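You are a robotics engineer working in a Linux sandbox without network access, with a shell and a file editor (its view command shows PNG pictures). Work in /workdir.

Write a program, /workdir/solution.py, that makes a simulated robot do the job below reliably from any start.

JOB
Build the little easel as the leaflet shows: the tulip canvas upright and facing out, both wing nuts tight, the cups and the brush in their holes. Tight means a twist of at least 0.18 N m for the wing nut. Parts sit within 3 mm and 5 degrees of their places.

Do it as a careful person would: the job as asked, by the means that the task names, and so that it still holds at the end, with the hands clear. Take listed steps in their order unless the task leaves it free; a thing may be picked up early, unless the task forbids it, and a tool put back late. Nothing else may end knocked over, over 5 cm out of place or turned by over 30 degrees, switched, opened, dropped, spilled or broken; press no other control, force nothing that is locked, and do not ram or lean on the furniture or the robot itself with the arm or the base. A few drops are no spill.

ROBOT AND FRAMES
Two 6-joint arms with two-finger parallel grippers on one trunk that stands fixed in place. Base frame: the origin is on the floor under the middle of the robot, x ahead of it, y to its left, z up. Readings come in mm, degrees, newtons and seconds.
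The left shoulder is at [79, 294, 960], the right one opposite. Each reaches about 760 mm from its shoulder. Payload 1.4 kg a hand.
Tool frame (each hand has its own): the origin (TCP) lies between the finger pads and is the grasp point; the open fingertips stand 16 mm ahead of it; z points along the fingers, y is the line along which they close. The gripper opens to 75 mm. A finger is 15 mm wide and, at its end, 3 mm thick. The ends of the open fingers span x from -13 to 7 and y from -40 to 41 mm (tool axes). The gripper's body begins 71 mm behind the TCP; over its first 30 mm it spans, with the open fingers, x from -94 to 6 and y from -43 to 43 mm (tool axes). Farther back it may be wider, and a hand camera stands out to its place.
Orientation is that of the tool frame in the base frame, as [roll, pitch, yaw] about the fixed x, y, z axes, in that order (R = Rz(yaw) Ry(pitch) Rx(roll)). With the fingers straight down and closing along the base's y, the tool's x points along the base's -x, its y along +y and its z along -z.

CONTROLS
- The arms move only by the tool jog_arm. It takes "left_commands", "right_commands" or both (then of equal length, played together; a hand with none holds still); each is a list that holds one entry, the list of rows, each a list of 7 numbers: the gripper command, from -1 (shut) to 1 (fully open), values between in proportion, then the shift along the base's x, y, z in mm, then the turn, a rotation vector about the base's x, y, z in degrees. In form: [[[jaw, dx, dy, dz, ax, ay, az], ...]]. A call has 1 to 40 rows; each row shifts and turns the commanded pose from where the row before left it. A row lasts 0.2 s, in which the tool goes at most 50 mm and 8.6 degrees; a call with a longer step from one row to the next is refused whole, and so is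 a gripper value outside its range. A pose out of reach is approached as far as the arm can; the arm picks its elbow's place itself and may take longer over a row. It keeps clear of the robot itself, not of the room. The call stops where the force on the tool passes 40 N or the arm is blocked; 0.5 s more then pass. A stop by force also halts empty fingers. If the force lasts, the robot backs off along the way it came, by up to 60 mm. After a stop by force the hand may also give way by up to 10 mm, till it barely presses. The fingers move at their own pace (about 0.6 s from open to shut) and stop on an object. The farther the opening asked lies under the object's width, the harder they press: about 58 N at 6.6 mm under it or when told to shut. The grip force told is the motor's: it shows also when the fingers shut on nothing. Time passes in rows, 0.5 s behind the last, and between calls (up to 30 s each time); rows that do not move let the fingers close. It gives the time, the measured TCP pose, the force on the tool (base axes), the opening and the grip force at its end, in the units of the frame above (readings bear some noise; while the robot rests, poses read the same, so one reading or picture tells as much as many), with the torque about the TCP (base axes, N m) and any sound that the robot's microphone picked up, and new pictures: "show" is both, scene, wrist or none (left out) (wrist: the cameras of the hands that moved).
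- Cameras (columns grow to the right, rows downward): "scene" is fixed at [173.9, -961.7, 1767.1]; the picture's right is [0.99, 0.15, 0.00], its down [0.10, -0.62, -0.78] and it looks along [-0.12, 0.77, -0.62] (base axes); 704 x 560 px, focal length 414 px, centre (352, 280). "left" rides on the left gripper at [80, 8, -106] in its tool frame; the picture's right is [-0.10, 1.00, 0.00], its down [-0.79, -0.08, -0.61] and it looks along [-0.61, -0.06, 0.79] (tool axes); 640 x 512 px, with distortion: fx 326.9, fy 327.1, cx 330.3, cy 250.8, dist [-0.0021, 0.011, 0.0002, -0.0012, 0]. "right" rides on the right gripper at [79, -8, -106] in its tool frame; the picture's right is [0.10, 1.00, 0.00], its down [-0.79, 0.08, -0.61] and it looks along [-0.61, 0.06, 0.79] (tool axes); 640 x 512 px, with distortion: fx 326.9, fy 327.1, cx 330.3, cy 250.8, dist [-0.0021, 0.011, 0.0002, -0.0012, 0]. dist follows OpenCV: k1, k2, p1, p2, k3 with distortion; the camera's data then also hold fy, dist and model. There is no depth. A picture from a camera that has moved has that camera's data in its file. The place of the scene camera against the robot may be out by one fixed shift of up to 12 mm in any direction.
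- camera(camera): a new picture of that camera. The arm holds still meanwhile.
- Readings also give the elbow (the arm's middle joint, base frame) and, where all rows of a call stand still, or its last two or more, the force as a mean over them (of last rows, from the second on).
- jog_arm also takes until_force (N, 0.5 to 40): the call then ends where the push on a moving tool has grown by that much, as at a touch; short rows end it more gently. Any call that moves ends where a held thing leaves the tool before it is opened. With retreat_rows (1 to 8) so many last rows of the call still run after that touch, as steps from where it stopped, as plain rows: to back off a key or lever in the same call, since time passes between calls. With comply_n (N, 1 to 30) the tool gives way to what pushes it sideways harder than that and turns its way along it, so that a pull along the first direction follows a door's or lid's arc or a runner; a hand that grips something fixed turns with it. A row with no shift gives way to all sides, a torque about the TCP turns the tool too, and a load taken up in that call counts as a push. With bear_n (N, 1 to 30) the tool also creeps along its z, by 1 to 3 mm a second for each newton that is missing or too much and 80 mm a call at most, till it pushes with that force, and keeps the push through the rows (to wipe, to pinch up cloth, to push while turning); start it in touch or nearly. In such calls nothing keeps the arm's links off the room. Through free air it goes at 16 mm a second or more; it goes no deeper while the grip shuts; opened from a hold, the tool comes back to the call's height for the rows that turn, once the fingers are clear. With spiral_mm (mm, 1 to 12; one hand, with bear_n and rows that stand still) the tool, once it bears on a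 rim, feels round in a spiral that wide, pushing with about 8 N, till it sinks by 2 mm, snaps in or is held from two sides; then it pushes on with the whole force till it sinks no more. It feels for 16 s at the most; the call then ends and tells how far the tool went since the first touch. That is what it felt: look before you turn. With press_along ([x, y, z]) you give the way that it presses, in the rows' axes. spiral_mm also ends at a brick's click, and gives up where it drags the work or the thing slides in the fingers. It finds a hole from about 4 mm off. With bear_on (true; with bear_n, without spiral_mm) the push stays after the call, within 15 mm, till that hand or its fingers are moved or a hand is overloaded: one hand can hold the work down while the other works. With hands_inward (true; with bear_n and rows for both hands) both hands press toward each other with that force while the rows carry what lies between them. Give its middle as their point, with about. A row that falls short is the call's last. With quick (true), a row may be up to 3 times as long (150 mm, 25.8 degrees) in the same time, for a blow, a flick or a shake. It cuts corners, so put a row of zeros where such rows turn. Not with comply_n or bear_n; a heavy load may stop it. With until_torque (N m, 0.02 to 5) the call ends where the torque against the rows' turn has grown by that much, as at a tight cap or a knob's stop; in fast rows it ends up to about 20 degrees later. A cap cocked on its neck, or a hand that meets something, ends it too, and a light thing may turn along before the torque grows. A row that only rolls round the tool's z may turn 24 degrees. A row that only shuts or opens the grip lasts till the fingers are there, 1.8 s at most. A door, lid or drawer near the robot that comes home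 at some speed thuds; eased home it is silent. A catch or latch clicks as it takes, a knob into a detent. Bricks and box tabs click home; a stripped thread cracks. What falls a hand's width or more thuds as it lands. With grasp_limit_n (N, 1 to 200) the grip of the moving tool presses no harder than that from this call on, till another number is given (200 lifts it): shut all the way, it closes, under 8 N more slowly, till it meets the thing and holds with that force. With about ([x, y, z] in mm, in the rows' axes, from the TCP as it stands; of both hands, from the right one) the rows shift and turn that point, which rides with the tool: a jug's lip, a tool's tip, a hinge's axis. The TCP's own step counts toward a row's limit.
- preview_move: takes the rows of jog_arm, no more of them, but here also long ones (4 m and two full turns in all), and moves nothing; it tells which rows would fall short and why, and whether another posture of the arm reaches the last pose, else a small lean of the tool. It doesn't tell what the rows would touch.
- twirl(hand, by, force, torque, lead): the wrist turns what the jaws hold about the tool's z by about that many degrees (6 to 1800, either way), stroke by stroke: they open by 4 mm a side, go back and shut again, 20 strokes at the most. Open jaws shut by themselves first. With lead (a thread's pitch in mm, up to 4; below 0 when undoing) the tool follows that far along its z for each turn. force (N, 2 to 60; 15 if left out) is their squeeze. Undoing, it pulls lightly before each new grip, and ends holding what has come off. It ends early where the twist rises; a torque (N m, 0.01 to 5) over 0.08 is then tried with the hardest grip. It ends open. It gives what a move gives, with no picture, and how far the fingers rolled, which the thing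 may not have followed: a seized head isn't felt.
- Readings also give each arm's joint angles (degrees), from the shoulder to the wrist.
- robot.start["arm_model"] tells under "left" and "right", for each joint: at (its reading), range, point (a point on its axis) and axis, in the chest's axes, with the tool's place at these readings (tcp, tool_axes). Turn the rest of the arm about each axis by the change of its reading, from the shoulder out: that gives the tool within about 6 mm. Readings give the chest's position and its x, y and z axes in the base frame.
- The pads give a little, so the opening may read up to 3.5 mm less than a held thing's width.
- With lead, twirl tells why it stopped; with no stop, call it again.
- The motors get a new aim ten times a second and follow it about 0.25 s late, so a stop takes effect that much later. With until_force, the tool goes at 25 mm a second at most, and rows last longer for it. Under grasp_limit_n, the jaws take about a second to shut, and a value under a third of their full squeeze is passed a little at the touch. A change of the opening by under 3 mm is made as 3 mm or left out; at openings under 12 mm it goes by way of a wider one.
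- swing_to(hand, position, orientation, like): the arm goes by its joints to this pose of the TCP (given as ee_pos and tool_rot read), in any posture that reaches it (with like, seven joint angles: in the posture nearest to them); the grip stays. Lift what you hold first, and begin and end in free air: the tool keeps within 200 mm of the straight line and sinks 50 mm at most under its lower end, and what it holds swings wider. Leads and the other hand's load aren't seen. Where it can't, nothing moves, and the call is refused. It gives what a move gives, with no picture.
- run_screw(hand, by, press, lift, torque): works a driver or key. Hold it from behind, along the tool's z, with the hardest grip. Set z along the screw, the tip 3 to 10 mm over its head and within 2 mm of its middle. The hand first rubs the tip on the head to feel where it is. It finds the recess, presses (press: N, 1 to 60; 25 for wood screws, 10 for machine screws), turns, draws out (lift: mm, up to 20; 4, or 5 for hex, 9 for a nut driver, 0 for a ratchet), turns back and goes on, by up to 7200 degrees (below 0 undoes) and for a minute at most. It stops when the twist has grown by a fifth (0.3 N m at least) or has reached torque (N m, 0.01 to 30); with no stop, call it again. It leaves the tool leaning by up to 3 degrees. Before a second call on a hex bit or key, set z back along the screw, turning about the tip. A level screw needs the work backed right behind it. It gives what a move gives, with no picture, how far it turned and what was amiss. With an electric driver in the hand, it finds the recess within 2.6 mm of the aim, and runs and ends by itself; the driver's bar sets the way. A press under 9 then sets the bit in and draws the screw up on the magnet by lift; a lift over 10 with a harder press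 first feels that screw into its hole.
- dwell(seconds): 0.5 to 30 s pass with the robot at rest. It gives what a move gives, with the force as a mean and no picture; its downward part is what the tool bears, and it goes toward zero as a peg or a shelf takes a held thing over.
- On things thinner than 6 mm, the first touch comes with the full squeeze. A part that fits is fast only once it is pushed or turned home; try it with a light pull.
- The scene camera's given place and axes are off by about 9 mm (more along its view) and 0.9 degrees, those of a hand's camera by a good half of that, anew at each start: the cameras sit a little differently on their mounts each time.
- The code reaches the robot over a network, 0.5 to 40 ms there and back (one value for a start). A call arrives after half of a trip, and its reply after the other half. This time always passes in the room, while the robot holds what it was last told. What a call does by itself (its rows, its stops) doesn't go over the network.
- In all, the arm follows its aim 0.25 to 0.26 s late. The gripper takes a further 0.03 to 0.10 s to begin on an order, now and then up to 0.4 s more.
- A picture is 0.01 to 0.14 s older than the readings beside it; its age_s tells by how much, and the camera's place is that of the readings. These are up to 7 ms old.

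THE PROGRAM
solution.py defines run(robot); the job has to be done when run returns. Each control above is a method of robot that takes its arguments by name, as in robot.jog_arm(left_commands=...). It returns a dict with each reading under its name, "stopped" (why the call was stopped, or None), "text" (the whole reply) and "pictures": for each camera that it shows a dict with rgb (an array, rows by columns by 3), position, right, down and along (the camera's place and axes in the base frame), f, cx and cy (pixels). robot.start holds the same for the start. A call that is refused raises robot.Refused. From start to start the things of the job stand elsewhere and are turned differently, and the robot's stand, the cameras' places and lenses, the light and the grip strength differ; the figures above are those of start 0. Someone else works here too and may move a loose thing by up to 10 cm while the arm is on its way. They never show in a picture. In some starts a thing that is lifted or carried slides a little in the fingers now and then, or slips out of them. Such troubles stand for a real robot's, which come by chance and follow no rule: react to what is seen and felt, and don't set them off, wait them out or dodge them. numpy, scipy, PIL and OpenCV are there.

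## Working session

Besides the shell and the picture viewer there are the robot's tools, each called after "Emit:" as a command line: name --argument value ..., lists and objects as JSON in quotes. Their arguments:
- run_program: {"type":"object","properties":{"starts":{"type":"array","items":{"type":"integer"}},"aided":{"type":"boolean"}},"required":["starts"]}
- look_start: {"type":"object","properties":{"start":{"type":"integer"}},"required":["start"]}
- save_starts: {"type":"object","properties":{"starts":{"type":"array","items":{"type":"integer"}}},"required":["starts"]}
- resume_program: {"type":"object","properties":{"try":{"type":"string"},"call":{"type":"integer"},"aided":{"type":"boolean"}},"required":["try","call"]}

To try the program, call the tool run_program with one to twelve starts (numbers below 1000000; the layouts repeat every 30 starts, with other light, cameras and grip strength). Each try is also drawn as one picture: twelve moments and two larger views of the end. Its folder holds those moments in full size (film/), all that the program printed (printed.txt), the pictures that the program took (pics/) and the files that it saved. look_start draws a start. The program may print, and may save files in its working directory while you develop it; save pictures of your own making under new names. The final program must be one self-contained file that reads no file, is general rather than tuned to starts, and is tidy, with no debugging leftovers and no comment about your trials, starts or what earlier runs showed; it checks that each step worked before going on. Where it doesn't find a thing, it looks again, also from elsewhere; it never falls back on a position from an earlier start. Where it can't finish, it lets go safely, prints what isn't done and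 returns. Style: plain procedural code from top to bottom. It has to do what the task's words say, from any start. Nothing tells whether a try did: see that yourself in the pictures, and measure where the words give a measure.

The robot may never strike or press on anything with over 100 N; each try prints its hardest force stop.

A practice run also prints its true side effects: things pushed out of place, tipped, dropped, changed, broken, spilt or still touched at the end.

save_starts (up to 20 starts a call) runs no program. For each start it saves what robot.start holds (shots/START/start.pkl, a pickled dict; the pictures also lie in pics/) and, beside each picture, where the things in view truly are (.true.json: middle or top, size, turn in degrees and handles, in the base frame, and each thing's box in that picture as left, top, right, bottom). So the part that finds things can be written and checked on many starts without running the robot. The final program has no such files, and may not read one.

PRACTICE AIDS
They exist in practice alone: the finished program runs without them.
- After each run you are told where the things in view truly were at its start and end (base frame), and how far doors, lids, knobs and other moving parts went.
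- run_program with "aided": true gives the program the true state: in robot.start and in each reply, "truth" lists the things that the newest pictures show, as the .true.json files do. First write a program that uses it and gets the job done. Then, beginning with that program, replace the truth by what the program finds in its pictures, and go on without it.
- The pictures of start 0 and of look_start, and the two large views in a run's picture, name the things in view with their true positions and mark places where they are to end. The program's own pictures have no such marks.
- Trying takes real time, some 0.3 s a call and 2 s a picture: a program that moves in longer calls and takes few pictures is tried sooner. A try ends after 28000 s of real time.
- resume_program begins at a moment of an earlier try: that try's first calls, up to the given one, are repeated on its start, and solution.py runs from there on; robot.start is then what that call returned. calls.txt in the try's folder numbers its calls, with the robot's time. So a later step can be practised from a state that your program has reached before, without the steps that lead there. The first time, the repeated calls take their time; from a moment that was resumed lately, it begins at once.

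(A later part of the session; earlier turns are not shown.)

```bash
cd /workdir && sed -n 1,380p src/work.py
```

```text
# ---------------------------------------------------------------- going places

def load_of(hand):
    held = S['held']
    if held is None or held['hand'] != hand:
        return None
    balls = fill(held['model'])
    return np.column_stack([apply(held['pose'], balls[:, :3]), balls[:, 3]])


def travel(hand, T, width=None):
    """Takes the tool to T on a way that is free of all that is known, the slower the less room there is."""
    if hand in S['adrift']:
        anchor(hand)
    load, start, boxes = load_of(hand), angles(hand), obstacles(hand)
    path = route(hand, start, solve_arm(hand, T)[0], width or opening(hand), boxes, load)
    if path is None:
        raise Trouble('no free way for the ' + hand + ' arm')
    q = finely([start] + path, 7)
    free = minimum_filter1d(clearance(hand, q, width or opening(hand), boxes, load), 13)
    rows = np.cumsum(1 / np.clip(free / 4, 2.5, 10)).astype(int)
    S['goal'][hand], S['lag'][hand] = T, np.zeros(6)
    aims = in_rows(hand, beyond(hand, q[np.diff(rows, append=-1) != 0]), (42, 7.5) if load is None else (30, 6))
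    if len(aims) > 1:
        aims = np.concatenate([aims[:-1], between(aims[-2], aims[-1], 6)[[2, 4, 5]]])
    if not send(hand, aims, width) or hand not in S['adrift'] and norm(gap(tool(hand), T)[:3]) > 16:
        log('stopped off', gap(T, tool(hand)))
        anchor(hand)
        S['goal'][hand] = tool(hand)
        raise Trouble('the ' + hand + ' arm was stopped on its way')
    if hand in S['adrift']:
        anchor(hand)
        S['goal'][hand] = tool(hand)


def posture(hand, x, y, z, yaw, pitch):
    """A tool pose given for the left hand, mirrored for the right one."""
    return shift(x, SIDE[hand] * y, z) @ rz(SIDE[hand] * yaw) @ ry(-pitch) @ frame(R=DOWN)


def park(hand):
    T = posture(hand, 250, 480, 1000, 30, 10)
    if norm(gap(tool(hand), T)[:3]) > 30:
        travel(hand, T, 75)


def effort(hand, poses, width, boxes, least=2.0):
    """How awkward it is to pass through poses (stations, candidates, 4, 4); infinite where it can't be done."""
    q, slack = solve_arm(hand, poses)
    slack = slack.min(0)
    cost = np.full(len(slack), np.inf)
    for some in np.array_split(np.nonzero(slack > 3)[0], len(slack) // 3000 + 1):
        if len(some):
            free = clearance(hand, q[:, some].reshape(-1, 6), width, boxes).reshape(len(q), -1).min(0)
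            cost[some] = np.where(free > least, 8 / (slack[some] - 1) + 5 / np.maximum(free, 1), np.inf)
    return cost


# ---------------------------------------------------------------- looking closely

def firmness(pose, shifts, turns):
    """A prior in a model's own frame, from spreads along and about the axes that its pose is given in."""
    R = np.kron(np.eye(2), pose[:3, :3])
    return R.T @ np.diag(1 / np.square([*shifts, *turns])) @ R


def in_front(view, name):
    """The other things, as they might hide this one in the view."""
    others = [(thing['model'], inv(view['pose']) @ thing['pose']) for key, thing in S['things'].items() if key != name]
    held, other = S['held'], OTHER[view['hand']]
    if held:
        others.append((held['model'], inv(view['pose']) @ tool(held['hand']) @ held['pose']))
    return others + [(PLATFORM, inv(view['pose'])), (bulky(round(opening(other)), other), inv(view['pose']) @ tool(other))]


def sight(view, name, reach=0, slack=4.0):
    """Fits a thing that rests on the table to the view, near where it was last seen."""
    thing, others = S['things'][name], in_front(view, name)
    prior = inv(view['pose']) @ thing['pose']
    start = best_shift(view, thing['model'], prior, reach, others) if reach else prior
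    hold = firmness(thing['pose'], (slack, slack, 1.0), (0.3, 0.3, slack))
    result = fit(view, thing['model'], start, hold, others, (6, 4, 2.5, 1.5, 1, 0.8) if reach else (2.5, 1.5, 1, 0.8), prior)
    result['pose'] = view['pose'] @ result['C']
    log_fit(view, name, thing['model'], result, others, gap(thing['pose'], result['pose']))
    return result


def lookouts(hand, point, distance, boxes, count=500):
    """Tool poses, in free air and within reach, from which the hand's camera sees the point."""
    chance = S['chance']
    heading = np.degrees(np.arctan2(point[1] - 300 * SIDE[hand], point[0] - 60))
    turn = rz(heading + chance.uniform(-110, 110, count)) @ ry(chance.uniform(-60, 20, count)) @ rx(chance.uniform(-30, 30, count))
    poses = frame(point) @ turn @ frame(R=DOWN) @ shift(0.37 * distance - 80, 0, 106 - 0.93 * distance)
    return poses[np.isfinite(effort(hand, poses[None], 75, boxes, 25)) & (poses[:, 2, 3] > TABLE + 80)]


def study_base(hand, count):
    """Looks at the base from postures unlike those before, which teaches the arm's errors."""
    for _ in range(count):
        poses = lookouts(hand, S['things']['base']['pose'][:3, 3], 250, obstacles(hand))
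        if len(poses) == 0:
            return
        before = np.array([np.zeros(6)] + [s['q'] for s in S['sights'] if s['hand'] == hand])
        travel(hand, poses[norm(solve_arm(hand, poses)[0][:, None] - before).min(1).argmax()], 75)
        view = look(hand)
        result = fit(view, BASE, best_shift(view, BASE, inv(view['pose']) @ S['marks'][-1], 25), [15, 15, 15, 4, 4, 4],
                     in_front(view, 'base'), (6, 4, 2.5, 1.5, 1, 0.8))
        log_fit(view, 'study', BASE, result, (), gap(S['marks'][-1], view['pose'] @ result['C']))
        if result['support'] > 0.75 and result['count'] > 100:
            note_sight(view, result, len(S['marks']) - 1)
            calibrate()
            S['things']['base']['pose'] = S['marks'][-1]
        elif result['support'] < 0.5 and result['count'] > 100:
            S['doubts'].add('base')
            raise Trouble('the base is not where it was')


# ---------------------------------------------------------------- choosing a grip

def grip_poses(kind):
    return np.array([grip['pose'] for grip in KINDS[kind]['grips']])


def wide(kind, askew=0.0):
    """The opening with which the fingers come down on a part, when turned askew to it by so many degrees."""
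    a, width = np.radians(abs(askew)), KINDS[kind]['grips'][0]['width']
    return width + 16 + 150 * a if kind == 'canvas' else (width + 24 * np.sin(a)) / np.cos(a) + 16 - 8 * (a > 0)


def way_up(kind, T, askew):
    """The shift from the grip to where the tool hovers; a canvas that has been tilted in its slot comes out aslant."""
    return 30 * unit(UP - T[..., :3, 1] * T[..., 2:3, 1]) if kind == 'canvas' and askew else HOVER * UP


def both_hands(function, *arguments):
    return [np.array(part) for part in zip(*[function(hand, *arguments) for hand in SIDE])]


def distrust(hand, T):
    """The extra cost of tool poses like those that have failed in this step."""
    return sum(3 * np.exp(-norm((T - move['T']) * [3, 3, 3, 0.02]).sum(-1)) for move in S['failed'] if move['hand'] == hand)


def pick_costs(hand, kind, poses, boxes, askew=0.0):
    """For each pose of a part and each grip: the least cost of taking it so, and the tool's pose for that.

    A part that is gripped askew turns into line as the fingers shut: the canvas tilts in its slot, all else turns on the table.
    """
    G, same = grip_poses(kind), KINDS[kind]['same']
    T = poses[:, None, None] @ same[:, None] @ G
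    pivots = frame(apply(T, PAD[:3, 3])) if kind != 'canvas' else poses[:, None, None] @ shift(z=6.5) @ ry(90)
    T = pivots @ rz(askew) @ inv(pivots) @ T
    cost = np.full(T.shape[:3], np.inf)
    some = (T[..., 2, 2] < -0.3) & (np.abs(T[..., 2, 1]) < 0.22) & (wide(kind, askew) <= 75)
    lifts = frame(np.array([0, 0.45, 1])[:, None, None] * way_up(kind, T[some], askew))
    cost[some] = effort(hand, lifts @ T[some], wide(kind, askew), boxes)
    if kind == 'washer':
        cost[some] += effort(hand, T[some][None], 20, boxes, 1.5) / 2 + 10 * (apply(T[some], (0, 0, 16))[:, 2] < TABLE + 1.5)
    cost += distrust(hand, T)
    best = cost.argmin(1)
    index = np.arange(len(poses))[:, None], best, np.arange(len(G))
    return cost[index], T[index]


def place_costs(hand, step, things):
    """For each grip: the least cost of putting the part in its place with it, and the part's goal in the base for that."""
    kind = step['kind']
    G, width = grip_poses(kind), KINDS[kind]['grips'][0]['width']
    goals = step['goal'] @ (spins(rz, 15) if kind == 'nut' else KINDS[kind]['same'])
    stations = [frame(step['out'] * height) for height in np.linspace(5 * (kind in ('washer', 'nut')), step['lead'], 4)]
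    stations += [frame(step['hover'])]
    T = (things['base']['pose'] @ np.array(stations))[:, None, None] @ goals[:, None] @ G
    cost = effort(hand, T.reshape(len(stations), -1, 4, 4), min(width + 8, 75), scenery(things), 1.2).reshape(T.shape[1:3])
    after = both_hands(pinch_costs if kind == 'peg' else wrench_costs, step, things, 4)[0].min() / 2 if kind in ('peg', 'nut') else 0
    return cost.min(0) + own_costs(kind) + after, goals[cost.argmin(0)]


@functools.lru_cache(20)
def own_costs(kind):
    """The grips' own costs; infinite for those in which the hand would meet the part itself."""
    balls = np.vstack([hand_balls(round(wide(kind))), [87, 0, -115, 24]])
    free = room(apply(grip_poses(kind), balls[:, :3]), balls[:, 3], boxes_of(KINDS[kind]['model'], np.eye(4)))
    return np.array([grip['cost'] for grip in KINDS[kind]['grips']]) + np.where(free > 2, 0, np.inf)


@functools.lru_cache(20)
def built(count):
    """The easel after so many steps."""
    return joined((BASE, np.eye(4)), *[(KINDS[step['kind']]['model'], step['goal']) for step in STEPS[:count]])


def easel(pose):
    """The base with all that has been fitted to it; it is recognised by its own edges alone."""
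    return {'kind': 'base', 'model': dict(BASE, solids=built(S['done'])['solids']), 'pose': pose}


def scene_at(site, step):
    """The easel at the site as it will be before the step, with all that will still be in its holder then."""
    count = [other is step for other in STEPS].index(True)
    gone = [other['kind'] for other in STEPS[:count + 1]]
    things = {name: thing for name, thing in S['things'].items() if thing['kind'] in HOLDERS + STORED and thing['kind'] not in gone}
    return dict(things, base={'model': built(count), 'pose': site})


def last_step(kind):
    return [step for step in STEPS if step['kind'] == kind][-1]


def free_spots(kind, boxes, count=160):
    """Poses in which such a part could rest on the table with room about it."""
    model = KINDS[kind]['model']
    balls, chance = fill(model, 30), np.random.default_rng(S['done'] + len(S['failed']))
    x, y, yaw = chance.uniform([240, -560, 0], [520, 560, 360], (4000, 3)).T
    poses = shift(x, y, TABLE) @ rz(yaw) @ centred(model, KINDS[kind]['rest'])
    centres = apply(poses, balls[:, :3])
    free = room(centres, balls[:, 3], boxes, 35) * on_table(centres, 35).all(1)
    order = np.argsort(-free, kind='stable')[:count]
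    return poses[order[free[order] > 5]]


def next_move(name, step, things, keep_off=()):
    """The cheapest next move of the part among these things: into the easel, or to a spot from which it gets there.

    Without a step the part is only put by for later, clear of the boxes keep_off.
    """
    kind, pose, boxes = S['things'][name]['kind'], S['things'][name]['pose'][None], scenery(things)

    def move(cost, T, askew=0.0, **target):
        side, grip = np.unravel_index(cost.argmin(), cost.shape)
        return dict(name=name, cost=cost.min(), hand=list(SIDE)[side], grip=KINDS[kind]['grips'][grip], T=T[side, 0, grip], askew=askew,
                    **{key: value[side, grip] for key, value in target.items()})

    take, T = both_hands(pick_costs, kind, pose, boxes)
    finish, goals = both_hands(place_costs, step or last_step(kind), things if step else scene_at(S['site'], last_step(kind)))
    moves = [move(take[:, 0] + finish + (0 if step else np.inf), T, goal=goals)]
    if moves[0]['cost'] < 5 or np.isinf(finish).all():
        return moves[0]
    later = boxes + boxes_of(built(len(STEPS)), S['site'])
    pegs_due = any(other['kind'] == 'peg' for other in STEPS[S['done']:])
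    spots = free_spots(kind, later + list(keep_off) + [(inv(S['site']), *box) for box in ELBOW_ROOM[:1 + pegs_due]])
    if len(spots) == 0:
        return moves[0]
    at_spot, tools = both_hands(pick_costs, kind, spots, later)
    for _ in range(3):
        onward = at_spot + own_costs(kind) + (at_spot + finish[:, None]).min((0, 2))[:, None] + (8 if kind in STORED else 3)
        finish = np.minimum(finish, onward.min(1))
    spot = np.take_along_axis(tools, onward.argmin(1)[:, None, :, None, None], 1)[:, 0] @ inv(grip_poses(kind))
    moves.append(move(take[:, 0] + onward.min(1), T, spot=spot))
    for askew in np.outer(KINDS[kind].get('askew', (8, 16, 25, 35)), (1, -1)).ravel():
        if min(m['cost'] for m in moves) > 9 + abs(askew) / 8 + 5 * (kind in STORED):
            take, T = both_hands(pick_costs, kind, pose, boxes, askew)
            extra = abs(askew) / 2 if kind == 'canvas' else 2 + abs(askew) / 8
            moves.append(move(take[:, 0] + onward.min(1) + extra, T, askew, spot=spot))
    return min(moves, key=lambda m: m['cost'])


def neighbours(points, *but):
    """The parts that can be put aside, each after its distance from the points, the nearest first."""
    return sorted((norm(apply(thing['pose'], thing['model']['points'])[:, None] - points).min(), name)
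                  for name, thing in without(*but).items() if thing['kind'] not in ('base', 'washer', 'brush') + HOLDERS)


def plan_move(name, step, keep_off=(), waiting=()):
    """The part's next move or, if other parts are in its way, the next move of one of these."""
    move, things = next_move(name, step, without(name), keep_off), S['things']
    if move['cost'] < 20 or len(waiting) > 1:
        return move
    near = [things[name]['pose'][:3, 3]] + [apply(S['site'], spot) for spot in ((0, -110, 0), (-170, 30, 0), (170, 30, 0)) if step]
    blockers = [other for distance, other in neighbours(near, name, *waiting)[:6]]
    easier = next_move(name, step, without(name, *blockers), keep_off)
    if not easier['cost'] + 12 < move['cost']:
        return move
    for other in blockers[::-1]:
        fewer = [blocker for blocker in blockers if blocker != other]
        trial = next_move(name, step, without(name, *fewer), keep_off) if fewer else move
        if trial['cost'] < easier['cost'] + 8:
            blockers, easier = fewer, trial
    keep_off = list(keep_off) + arm_boxes(easier['hand'], solve_arm(easier['hand'], easier['T'])[0])
    firsts = [plan_move(other, None, keep_off, (*waiting, name)) for other in blockers]
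    moves = [dict(first, cost=first['cost'] + easier['cost'] + 8 * (len(blockers) - 1)) for first in firsts]
    return min(moves + [move], key=lambda option: option['cost'])


def fingers_behind(hand, point, ahead, top, count):
    """Poses in which the shut fingers, just over the table, would first touch a part up to that high at the point, and how high."""
    balls, heading = hand_balls(0), np.degrees(np.arctan2(point[1] - 300 * SIDE[hand], point[0] - 60))
    yaw, pitch, roll, top = np.random.default_rng(len(S['failed'])).uniform([-140, -64, -62, 5], [140, 40, 62, top + 5], (count, 4)).T
    turns = rz(heading + yaw) @ ry(pitch) @ rx(roll) @ frame(R=DOWN)
    at = apply(turns, balls[:, :3])
    height = at[..., 2] - (at[..., 2] - balls[:, 3]).min(1, keepdims=True) + 1.5
    first = np.arange(count), np.where(height < top[:, None], at @ ahead + balls[:, 3], -np.inf).argmax(1)
    return frame(point * [1, 1, 0] + (TABLE + height[first])[:, None] * UP - at[first] - balls[first[1], 3:] * ahead) @ turns, height[first]


def pushes(kind, pose, boxes, tries):
    """The pushes that a part can be given, square to a side: at the middle they shift it, near one end they turn it about the other."""
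    model, found = KINDS[kind]['model'], []
    middle, own = apply(pose, KINDS[kind]['middle']) * [1, 1, 0] + (TABLE + 4) * UP, boxes_of(model, pose)
    balls, size = fill(model, 12), np.ptp(bounds(model))
    centres, gone = apply(pose, balls[:, :3]), np.arange(0, min(1.3 * size + 10, 110), 18)
    for turn, end in itertools.product(range(0, 360, 90 if size > 60 else 30), (0, -1, 1)):
        ahead, across = rz(yaw_of(pose @ inv(KINDS[kind]['rest'])) + turn)[:3, :2].T
        length = np.ptp(centres @ across)
        if end and length < 60:
            continue
        ray = middle + 0.3 * end * length * across - np.arange(150.0)[:, None] * ahead
        start = ray[np.nonzero(room(ray[:, None], np.zeros(1), own) < 6)[0].max()]
        pivot = middle - (0.45 * end * length or 1e5) * across
        motions = frame(pivot) @ rz(-np.degrees(gone / ((start - pivot) @ across))) @ frame(-pivot)
        free = room(apply(motions, centres), balls[:, 3], boxes)
        count = np.cumprod((free > np.minimum(free[0] - 1 + gone / 6, 5)) & on_table(apply(motions, centres), -20).all(1)).sum()
        path = apply(motions, start) - start + 6 * ahead
        for hand in list(SIDE) * int(count > 1):
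            T, height = fingers_behind(hand, start, ahead, centres[:, 2].max() + 5 - TABLE, tries)
            up = 12 * UP - 20 * T[:, :3, 2]
            cost = effort(hand, frame([up, 0 * up]) @ T, 0, boxes, 4) + height / 8
            cost[cost < np.inf] += effort(hand, (frame([up, up / 2, 0 * up]) @ T)[:, cost < np.inf], 0, own, 2.5) / 4
            some, worst = np.argsort(cost)[:40], 0
            for k in range(1, count):
                worst = np.maximum(worst, effort(hand, (frame(path[k]) @ T[some])[None], 0, boxes, 4))
                best = (cost[some] + worst).argmin()
                found.append(dict(cost=cost[some[best]] + worst[best] + 3 + gone[k] / 60, hand=hand, T=T[some[best]], askew=0.0,
                                  up=up[some[best]], path=path[:k + 1], motion=motions[k], pose=motions[k] @ pose))
    return [push for push in found if np.isfinite(push['cost'])]


def plan_push(name):
    """The first of up to three pushes that bring a part to where it can be gripped, or None."""
    kind, boxes = S['things'][name]['kind'], scenery(without(name))
    plans = [dict(name=name, pose=S['things'][name]['pose'], cost=0)]
    for depth in range(3):
        plans = [{**push, **plan, 'pose': push['pose'], 'cost': plan['cost'] + push['cost']}
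                 for plan in plans for push in pushes(kind, plan['pose'], boxes, max(24000 // len(plans) ** 2, 700))]
        if not plans:
            break
        poses = np.array([plan['pose'] for plan in plans])
        cost = np.min([(both_hands(pick_costs, kind, poses, boxes, askew)[0] + own_costs(kind)).min((0, 2)) + abs(askew) / 5
                       for askew in (0, -16, 16)], 0) * 2 + [plan['cost'] for plan in plans]
        if np.isfinite(cost.min()):
            return plans[cost.argmin()]
        plans = [plans[k] for k in np.random.default_rng(0).permutation(len(plans))[:20]]
    return None


def make_room(name, keep_off):
    """The move of a neighbour that leaves no room for a push, or None."""
    points = apply(S['things'][name]['pose'], S['things'][name]['model']['points'])
    keep_off = list(keep_off) + [(np.eye(4), points.min(0) - 130, points.max(0) + 130)]
    moves = (next_move(other, None, without(other), keep_off) for distance, other in neighbours(points, name) if distance < 130)
    return next((move for move in moves if np.isfinite(move['cost'])), None)


def any_move(names, step, keep_off=()):
    """The cheapest next move of one of these parts; failing that, a push for a part that is hard to grip where it lies."""
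    move = min((plan_move(name, step, keep_off) for name in names), key=lambda move: move['cost'])
    for name in dict.fromkeys([*names, move['name']]) if move['cost'] > 40 else ():
        kind, pose = S['things'][name]['kind'], S['things'][name]['pose']
        take = both_hands(pick_costs, kind, pose[None], scenery(without(name)))[0] + own_costs(kind)
        if kind not in STORED + ('cup',) and take.min() > 8:
            first = plan_push(name) or np.isinf(move['cost']) and make_room(name, keep_off)
            if first:
                return first
    return move


HOLDERS = ('rack', 'stand', 'leaflet')
STORED = ('canvas', 'washer', 'brush')
# What the hands need free round the easel: before it, and at its sides till the pegs are in.
ELBOW_ROOM = np.array([[(-130, -230, 12), (130, 0, 200)], [(-215, -70, -8), (215, 130, 200)]])
HOVER = 45.0


# ---------------------------------------------------------------- taking and putting

def retreat(hand, distance=HOVER):
    """Draws the open hand straight back to where it has most room."""
    T, boxes = tool(hand), obstacles(hand)
    ways = unit([UP, UP - T[:3, 2], -T[:3, 2], -T[:3, 2] * [1, 1, 0.2]])
```

```bash
cd /workdir && sed -n 380,730p src/work.py
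```

```text
    ways = unit([UP, UP - T[:3, 2], -T[:3, 2], -T[:3, 2] * [1, 1, 0.2]])
    q, slack = solve_arm(hand, frame(ways * np.linspace(0.15, 1, 6)[:, None, None] * distance) @ T)
    free = clearance(hand, q.reshape(-1, 6), opening(hand), boxes).reshape(6, -1)
    score = np.minimum(free.min(0), 3) * 10 + free[-1] + 10 * np.minimum(slack.min(0), 0)
    S['goal'][hand] = T
    glide(hand, frame(ways[score.argmax()] * distance) @ T, 8)


def close_look(move, up, width):
    """Hovers over the part, and gives the move's tool pose anew for where the part is seen to be."""
    hand, name, thing = move['hand'], move['name'], S['things'][move['name']]
    park(OTHER[hand])
    roomy = clearance(hand, solve_arm(hand, frame([0.7 * up, up]) @ move['T'])[0], 75, obstacles(hand)).min() > 8
    S['failed'].append(move)
    travel(hand, frame(up) @ move['T'], 75 if roomy else width)
    S['failed'].pop()
    result = sight(look(hand), name, 21)
    if result['support'] < (0.7 if np.ptp(bounds(thing['model'])) > 60 else 0.55) - 0.15 * ('hunted' in thing):
        S['doubts'].add(name)
        raise Trouble('the ' + name + ' is not where it was')
    before, slid = thing['pose'], gap(thing['pose'], result['pose'])
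    thing['pose'] = nudged(before, slid[[0, 1, 5]])
    return shift(z=slid[2]) @ thing['pose'] @ inv(before) @ move['T']


def push(move):
    """Sets the shut fingers down behind the part and pushes it over the table."""
    hand, name, path, up = (move[key] for key in ('hand', 'name', 'path', 'up'))
    T, thing, ahead = close_look(move, up, 0), S['things'][name], unit(path[-1] - path[-2])
    glide(hand, frame(up) @ T, width=0)
    settle(hand, T, (0, 0, 16), 1.2, tries=3, step=6)
    drive(hand, frame(path) @ T, ahead * KINDS[thing['kind']]['weight'] / 2, pace=(5, 3))
    log('pushed along', path[-1], gap(T, tool(hand)))
    S['doubts'].add(name)
    S['failed'].append(move)
    glide(hand, frame(-7 * ahead) @ S['goal'][hand], 4)
    thing['pose'] = move['motion'] @ thing['pose']
    retreat(hand, 30)


def grasp(move):
    """Takes hold of a part as planned, after a close look at it. Gives the way up from there."""
    hand, name, grip, askew = (move[key] for key in ('hand', 'name', 'grip', 'askew'))
    thing = S['things'][name]
    kind, up = KINDS[thing['kind']], way_up(thing['kind'], move['T'], askew)
    T = close_look(move, up, wide(thing['kind'], askew))
    S['failed'].append(move)
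    glide(hand, frame(up * 0.6) @ T, width=wide(thing['kind'], askew))
    settle(hand, frame(6 * unit(up)) @ T, PAD[:3, 3], 1.2, tries=3)
    settle(hand, T, PAD[:3, 3], 0.8, tries=3)
    if 'dip' in grip:
        glide(hand, shift(z=-grip['dip']) @ T, 1.5)
    set_grip(hand, 0, 2, grasp_limit_n=kind.get('force', 200))
    log('gripped', name, opening(hand), S['now'][hand + '_gripper_force'], off_by(hand, T, PAD[:3, 3]))
    if not grip['width'] - 4.5 < opening(hand) < (wide(thing['kind'], askew) - 4 if askew else grip['width'] + 2):
        set_grip(hand, wide(thing['kind'], askew))
        S['doubts'].add(name)
        raise Trouble('the fingers missed the ' + name)
    S['failed'].pop()
    pose = inv(grip['pose'])
    slid = gap(pose @ frame(kind['middle']), inv(tool(hand)) @ T @ pose @ frame(kind['middle'])) * [1, 0, 1, 0, 1, 0]
    pose = frame(apply(pose, kind['middle']) + slid[:3], rot(slid[3:]) @ pose[:3, :3]) @ inv(frame(kind['middle']))
    S['held'] = dict(S['things'].pop(name), name=name, hand=hand, pose=pose, taken=pose, weight=kind['weight'],
                     width=min(opening(hand), grip['width']), source=thing['pose'])
    return up


def pick(move):
    hand, up = move['hand'], grasp(move)
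    if move['askew']:
        relax(hand)
    load, lifts = load_of(hand), frame(np.array([[0.3], [0.5], [0.75], [1]]) * up) @ S['goal'][hand]
    free = room(apply(lifts, load[:, :3]), load[:, 3], scenery({})) > 4
    glide(hand, lifts[max(np.cumprod(free).sum() - 1, 0)], 8)
    log('lifted', gap(S['goal'][hand], tool(hand)))


def let_go(hand):
    held, S['held'] = S['held'], None
    drive(hand, [S['goal'][hand]] * 3, width=min(opening(hand) + 10, 75))
    return held


def put_down(hand, pose):
    """Sets the held part down on the table at pose."""
    T = pose @ inv(S['held']['pose'])
    travel(hand, shift(z=HOVER) @ T)
    settle(hand, shift(z=6) @ T, PAD[:3, 3], 1.5, tries=2)
    glide(hand, shift(z=-1) @ T, 3)
    held = let_go(hand)
    S['things'][held['name']] = new_thing(held['kind'], pose)
    retreat(hand)


def easel_parts(step):
    """The model, in the base's frame, of what the step's part fits into, and how well its place is known.

    The uprights have play, so only the edges near the mouth count for what goes onto them.
    """
    model, mouths = built(S['done']), apply(frame(step['out'] * step['lead']) @ step['goal'], np.array(step['tips'], float))
    height = mouths[0, 2]
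    if height <= 0:
        model = S['things']['base']['model']
    else:
        near = (norm(model['points'][:, None] - mouths).min(1) < 55) & (model['points'][:, 2] > 0.1)
        rods = [rod for rod in model['rods'] if norm(rod[0] - mouths).min() < 55]
        model = dict(model, rods=rods, **{key: model[key][near] for key in ('points', 'tangents', 'ids')})
    play = 1.5 + height / 100
    return model, known_about(frame(mouths.mean(0)), (play, play, 1.0), (0.3, 0.3, 0.3 + play / 5))


def around(view):
    """What may hide the held part and what may hide its mate, placed in the view."""
    held, back = S['held'], inv(view['pose'])
    hand, W = back @ tool(held['hand']), back @ S['things']['base']['pose']
    others = [(thing['model'], back @ thing['pose']) for name, thing in S['things'].items()
              if name != 'base' and norm(thing['pose'][:2, 3] - S['things']['base']['pose'][:2, 3]) < 330]
    if view['hand'] != held['hand']:
        others.append((bulky(round(opening(held['hand'])), held['hand']), hand))
    return others + [(S['things']['base']['model'], W)], others + [(held['model'], hand @ held['pose'])]


def slop(C, point):
    """The spread, in a model's frame, that a fit has beyond its own reckoning: most along the line of sight."""
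    line = (inv(C)[:3, 3] - point) * 0.008
    spread = np.diag(np.square([0.1] * 3 + [0.15] * 3))
    spread[:3, :3] += np.outer(line, line)
    return spread


def edge_info(view, model, C, others):
    points, tangents, _ = contour(view, model, C, others)
    if len(points) < 8:
        return np.zeros((6, 6))
    J = slope(view, C, points, image_edges(view, C, points, tangents)[1])
    return J.T @ J / 4


def watch(step, goal, poses):
    """Takes the free hand to where its camera best sees the held part meet its place."""
    held, W = S['held'], S['things']['base']['pose']
    hand, mate, easel_known = OTHER[held['hand']], *easel_parts(step)
    tips = np.array(step['tips'], float)
    point = apply(W @ frame(step['out'] * step['lead']) @ goal, tips.mean(0))
    boxes = obstacles(hand)
    for T in poses:
        boxes += arm_boxes(held['hand'], solve_arm(held['hand'], T)[0], 75, load_of(held['hand']), 20)
    options = np.concatenate([lookouts(hand, point, distance, boxes)[:25] for distance in (200, 250, 310)])
    part = tool(held['hand']) @ held['pose']
    own = unit((inv(part) @ camera_pose(held['hand'], angles(held['hand'])))[:3, 3] - tips.mean(0))
    known = np.diag(1 / np.square([2.0] * 6))
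    known[:3, :3] += (np.eye(3) - np.outer(own, own)) / 0.6 ** 2
    across = np.eye(3) - np.outer(step['out'], step['out']) * 0.8
    doubts = []
    for T in options:
        view = dict(S['blank'][hand], pose=T @ S['mount'][hand])
        for_part, for_mate = around(view)
        C, E, X = inv(view['pose']) @ part, inv(view['pose']) @ W, adjoint(inv(part) @ W)
        spread = X @ np.linalg.inv(edge_info(view, mate, E, for_mate) + easel_known) @ X.T + slop(C, tips.mean(0))
        info = edge_info(view, held['model'], C, for_part)
        spread = np.linalg.inv(known + np.linalg.solve(np.eye(6) + info @ spread, info))
        at_tips = [across @ goal[:3, :3] @ adjoint(frame(-tip))[:3] for tip in tips]
        doubts.append(np.sqrt(max(np.trace(A @ spread @ A.T) for A in at_tips)))
    for k in np.argsort(doubts)[:4]:
        try:
            travel(hand, options[k], 75)
            log('watch', len(options), np.sort(doubts)[[0, len(doubts) // 2]], options[k][:3, 3])
            return [hand]
        except Trouble:
            continue
    return []


def see_base(view, reach=5):
    """Fits the base to the view, near where it was last seen."""
    base = S['things']['base']
    prior, others = inv(view['pose']) @ base['pose'], in_front(view, 'base')
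    start = best_shift(view, base['model'], prior, reach, others)
    result = fit(view, base['model'], start, [6, 6, 1.5, 0.3, 0.3, 2], others, (4, 2.5, 1.5, 1, 0.8), prior)
    result['pose'] = view['pose'] @ result['C']
    log_fit(view, 'base', base['model'], result, others, gap(base['pose'], result['pose']))
    return result


def follow_base(views, reach=5):
    """Notes where the base has been pushed to, if it has. True if it was seen."""
    base = S['things']['base']
    good = [r for r in (see_base(view, reach) for view in views) if r['support'] > 0.65 and r['count'] > 70]
    if good:
        moved = np.average([gap(base['pose'], r['pose'])[[0, 1, 5]] for r in good], 0, [r['count'] ** 2 for r in good])
        if norm(moved[:2]) > 2.5 or abs(moved[2]) > 0.6:
            log('easel moved', moved)
            base['pose'] = nudged(base['pose'], moved)
    return len(good) > 0


def see_mate(view, step, others):
    """Fits the part of the easel that the step's part goes into."""
    mate, known = easel_parts(step)
    prior = inv(view['pose']) @ S['things']['base']['pose']
    starts = (prior, best_shift(view, mate, prior, 9, others))
    result = max((fit(view, mate, start, known, others, (3, 2, 1.5, 1, 0.8), prior) for start in starts), key=lambda r: r['support'])
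    log_fit(view, 'mate', mate, result, others, untwist(inv(prior) @ result['C']))
    return result


def known_about(T, shifts, turns):
    """A prior in a model's frame, from spreads along and about the axes of a frame T in it."""
    back = adjoint(inv(T))
    return back.T @ np.diag(1 / np.square([*shifts, *turns])) @ back


def evidence(result, prior, hold, spread):
    """What a fit's edges alone tell about the change from its prior, given a further spread: a weight and a pull."""
    damp = np.linalg.inv(np.eye(6) + result['info'] @ spread) * (result['support'] > 0.45)
    return damp @ result['info'], damp @ (result['info'] + hold) @ untwist(inv(prior) @ result['C'])


def see_held(view, others):
    """Fits the held part in its own hand's view, and follows it if it has slid between the pads."""
    held = S['held']
    to_camera = inv(view['pose']) @ tool(held['hand'])
    prior, pads = to_camera @ held['taken'], inv(held['taken']) @ PAD
    hold = known_about(pads, (1, 0.25, 1), (0.4, 0.7, 0.4))
    result = fit(view, held['model'], prior, hold, others, (2.5, 1.5, 1, 0.8))
    if result['support'] < (0.5 if result['count'] < 80 else 0.75):
        loose = known_about(pads, (4, 0.4, 4), (0.7, 6, 0.7))
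        starts = [prior @ pads @ shift(x, 0, z) @ ry(turn) @ inv(pads) for x, z, turn in SLIDES]
        best = max((fit(view, held['model'], start, loose, others, prior=prior) for start in starts), key=lambda r: r['support'])
        if best['support'] > max(result['support'] + 0.15, 0.65):
            log('slid in the hand', result['support'], best['support'], untwist(inv(prior @ pads) @ best['C'] @ pads))
            prior, hold, held['taken'] = best['C'], hold / 4, inv(to_camera) @ best['C']
            result = fit(view, held['model'], prior, hold, others, (1.5, 1, 0.8))
    log_fit(view, 'held ' + held['name'], held['model'], result, others, untwist(inv(prior @ pads) @ result['C'] @ pads))
    return result['support'], hold, *evidence(result, prior, hold, slop(prior, pads[:3, 3]))


SLIDES = [(0, 0, 0), (0, 0, 4), (4, 0, 0), (-4, 0, 0), (0, 0, 6), (0, 0, -6), (0, 0, 13), (0, 0, -13)]


def line_up(step, hands):
    """Measures how the held part stands to its place in the easel, with the cameras of these hands, its own first.

    Two small errors are weighed, both in the part's frame: of the hand against the easel, and of the part in the hand.
    True if the part was seen in the hand.
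    """
    held, views = S['held'], [look(hand) for hand in hands]
    seen = follow_base(views)
    W, tip = S['things']['base']['pose'], np.mean(step['tips'], 0)
    known = easel_parts(step)[1]
    support, hold, weight, own_pull = see_held(views[0], around(views[0])[0])
    X = inv(W) @ tool(held['hand']) @ held['taken']
    total, pull, both = np.zeros((12, 12)), np.concatenate([np.zeros(6), own_pull]), np.hstack([np.eye(6)] * 2)
    total[:6, :6], total[6:, 6:] = known_about(inv(held['taken']), (2.5, 2.5, 2.5), (0.5, 0.5, 0.5)), hold + weight
    for view in views:
        for_part, for_mate = around(view)
        prior = inv(view['pose']) @ W
        mate = see_mate(view, step, for_mate)
        seen |= mate['support'] > 0.4
        if view is views[0]:
            weight, more = evidence(mate, prior, known, slop(prior, apply(X, tip)))
            total[:6, :6] += adjoint(X).T @ weight @ adjoint(X)
            pull[:6] -= adjoint(X).T @ more
        elif mate['support'] > 0.45:
            so_far, A = both @ np.linalg.solve(total, pull), adjoint(inv(X))
            spread = A @ np.linalg.inv(mate['info'] + known) @ A.T + slop(mate['C'] @ X, tip)
            hold = np.linalg.inv(both @ np.linalg.solve(total, both.T) + spread) / 2
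            prior = mate['C'] @ X @ twist(so_far)
            starts = (prior, mate['C'] @ inv(W) @ tool(held['hand']) @ held['pose'])
            part = max((fit(view, held['model'], start, hold, for_part, (3, 2, 1.5, 1, 0.8), prior) for start in starts),
                       key=lambda r: r['support'])
            log_fit(view, held['name'], held['model'], part, for_part, untwist(inv(prior) @ part['C']))
            weight, more = evidence(part, prior, hold, spread)
            total += both.T @ weight @ both
            pull += both.T @ (more + weight @ so_far)
    if not seen:
        S['doubts'].add('base')
        raise Trouble('the easel is not where it was')
    change = np.linalg.solve(total, pull)
    log('line_up', change, np.sqrt(np.diag(both @ np.linalg.solve(total, both.T))))
    held['pose'] = held['taken'] @ twist(both @ change)
    return support > 0.5


def ramp(keys):
    """Rows between key rows; the first number of a key tells how many rows lead to it."""
    keys = np.array(keys, float)
    return np.concatenate([keys[:1, 1:]] + [np.linspace(a[1:], b[1:], int(b[0]) + 1)[1:] for a, b in zip(keys, keys[1:])])


def leaning(step, goal, signs):
    """The tool's poses, forces and bearing points that work a part in: it lands leaning, so that one edge dips into the
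    hole, slides till that edge meets the hole's wall, and is then set straight."""
    held, W = S['held'], S['things']['base']['pose']
    out = W[:3, :3] @ step['out']
    u, v = signs[0] * W[:3, 0], signs[1] * np.cross(out, W[:3, 0])
    mouth = frame(out * step['lead']) @ W @ goal @ inv(held['pose'])
    tips = apply(held['pose'], np.array(step['tips'], float))
    first = tips[(apply(mouth, tips) @ u).argmax()]
    lean, swing = (5.0, 0.0) if len(tips) == 1 else (3.0, 1.3)
    # rows, lean to u and to v, swing of the far tip, slide along u and v, height, force along u and v, press, way to the middle
    k = ramp([(0, lean, 5, -swing, -2.2, -2.2, 5, 0, 0, 0, 0), (4, lean, 5, -swing, -2.2, -2.2, -1.5, 0, 0, 0, 0),
              (2, lean, 5, -swing, -2.2, -2.2, -1.5, 0, 0, 1, 0), (6, lean, 5, -swing, 1.2, 1.2, -1.5, 0.7, 0.7, 1, 0),
              (2, lean, 5, -swing, 1.2, 1.2, -3, 0.7, 0.7, 1.2, 0), (5, 0, 5, -swing, 0, 1.2, -4, 0, 0.7, 1.2, 1),
              (5, 0, 5, swing, 0, 1.2, -4, 0, 0.7, 1.2, 1), (5, 0, 0, 0, 0, 0, -5, 0, 0, 1.5, 1),
              (2, 0.7, 0, 0, 0, 0, -5, 0, 0, 1.8, 1), (2, -0.7, -1, 0, 0, 0, -5, 0, 0, 1.8, 1), (2, 0, 0, 0, 0, 0, -5, 0, 0, 1.8, 1)])
    k[:, 5] = np.maximum(k[:, 5], -0.9 / stiffness(held['hand'], mouth, first, out))
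    u2, v2, pivot = step['sense'] * u, step['sense'] * v, apply(mouth, first)
    turns = rot(k[:, :3] @ [np.cross(out, u), np.cross(out, v), np.cross(v2, u)])
    poses = frame(pivot + k[:, 3:6] @ [u2, v2, out], turns) @ frame(-pivot) @ mouth
    return poses, k[:, 6:9] @ [u2, v2, -out], first + k[:, 9:] * (tips.mean(0) - first)


def height_of(step, goal):
    """How far the held part's tips still are from home, the farthest of them."""
    held, W = S['held'], S['things']['base']['pose']
    tips = np.array(step['tips'], float)
    return ((apply(inv(W) @ tool(held['hand']) @ held['pose'], tips) - apply(goal, tips)) @ step['out']).max()


def way_in(step, goal, height):
    """The tool's pose with the held part so high over its home."""
    return S['things']['base']['pose'] @ frame(step['out'] * height) @ goal @ inv(S['held']['pose'])


def turned(T, point, turns):
    """The tool's pose turned about one of its points by each of the rotation vectors."""
    return frame(apply(T, point), rot(turns)) @ frame(-apply(T, point)) @ T


def relax(hand):
    """Takes the strain off a hand that is held fast."""
    for _ in range(2):
        drive(hand, [tool(hand)] * 2)


def press_home(step, goal, hands):
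    """Pushes the entered part home, harder and with a wiggle where it sticks. True if it got there."""
    held, W = S['held'], S['things']['base']['pose']
    hand, out, tip = held['hand'], W[:3, :3] @ step['out'], apply(held['pose'], np.mean(step['tips'], 0))
    S['goal'][hand] = way_in(step, goal, max(min(height_of(step, goal), step['lead'] - 5), 0))
    glide(hand, way_in(step, goal, -1), 6, push=-out * step['force'][0] / 2, point=tip)
    log('home?', height_of(step, goal), off_by(hand, way_in(step, goal, 0), tip))
    T = way_in(step, goal, 0)
    wiggle = np.array([(1, 0), (0, 1), (-1, 0), (0, -1), (0, 0), (0, 0)]) @ [W[:3, 0], np.cross(out, W[:3, 0])] * 0.8
    for force in step['force']:
        drive(hand, turned(T, tip, wiggle), -out * force, tip, (6, 2))
        log('pushed', force, height_of(step, goal), off_by(hand, T, tip), gap(T, tool(hand))[3:], S['now'][hand + '_force'])
        if height_of(step, goal) < 0.8:
            break
    drive(hand, [way_in(step, goal, min(height_of(step, goal), 0))] * 2, -out / 2, tip, (6, 2))
```

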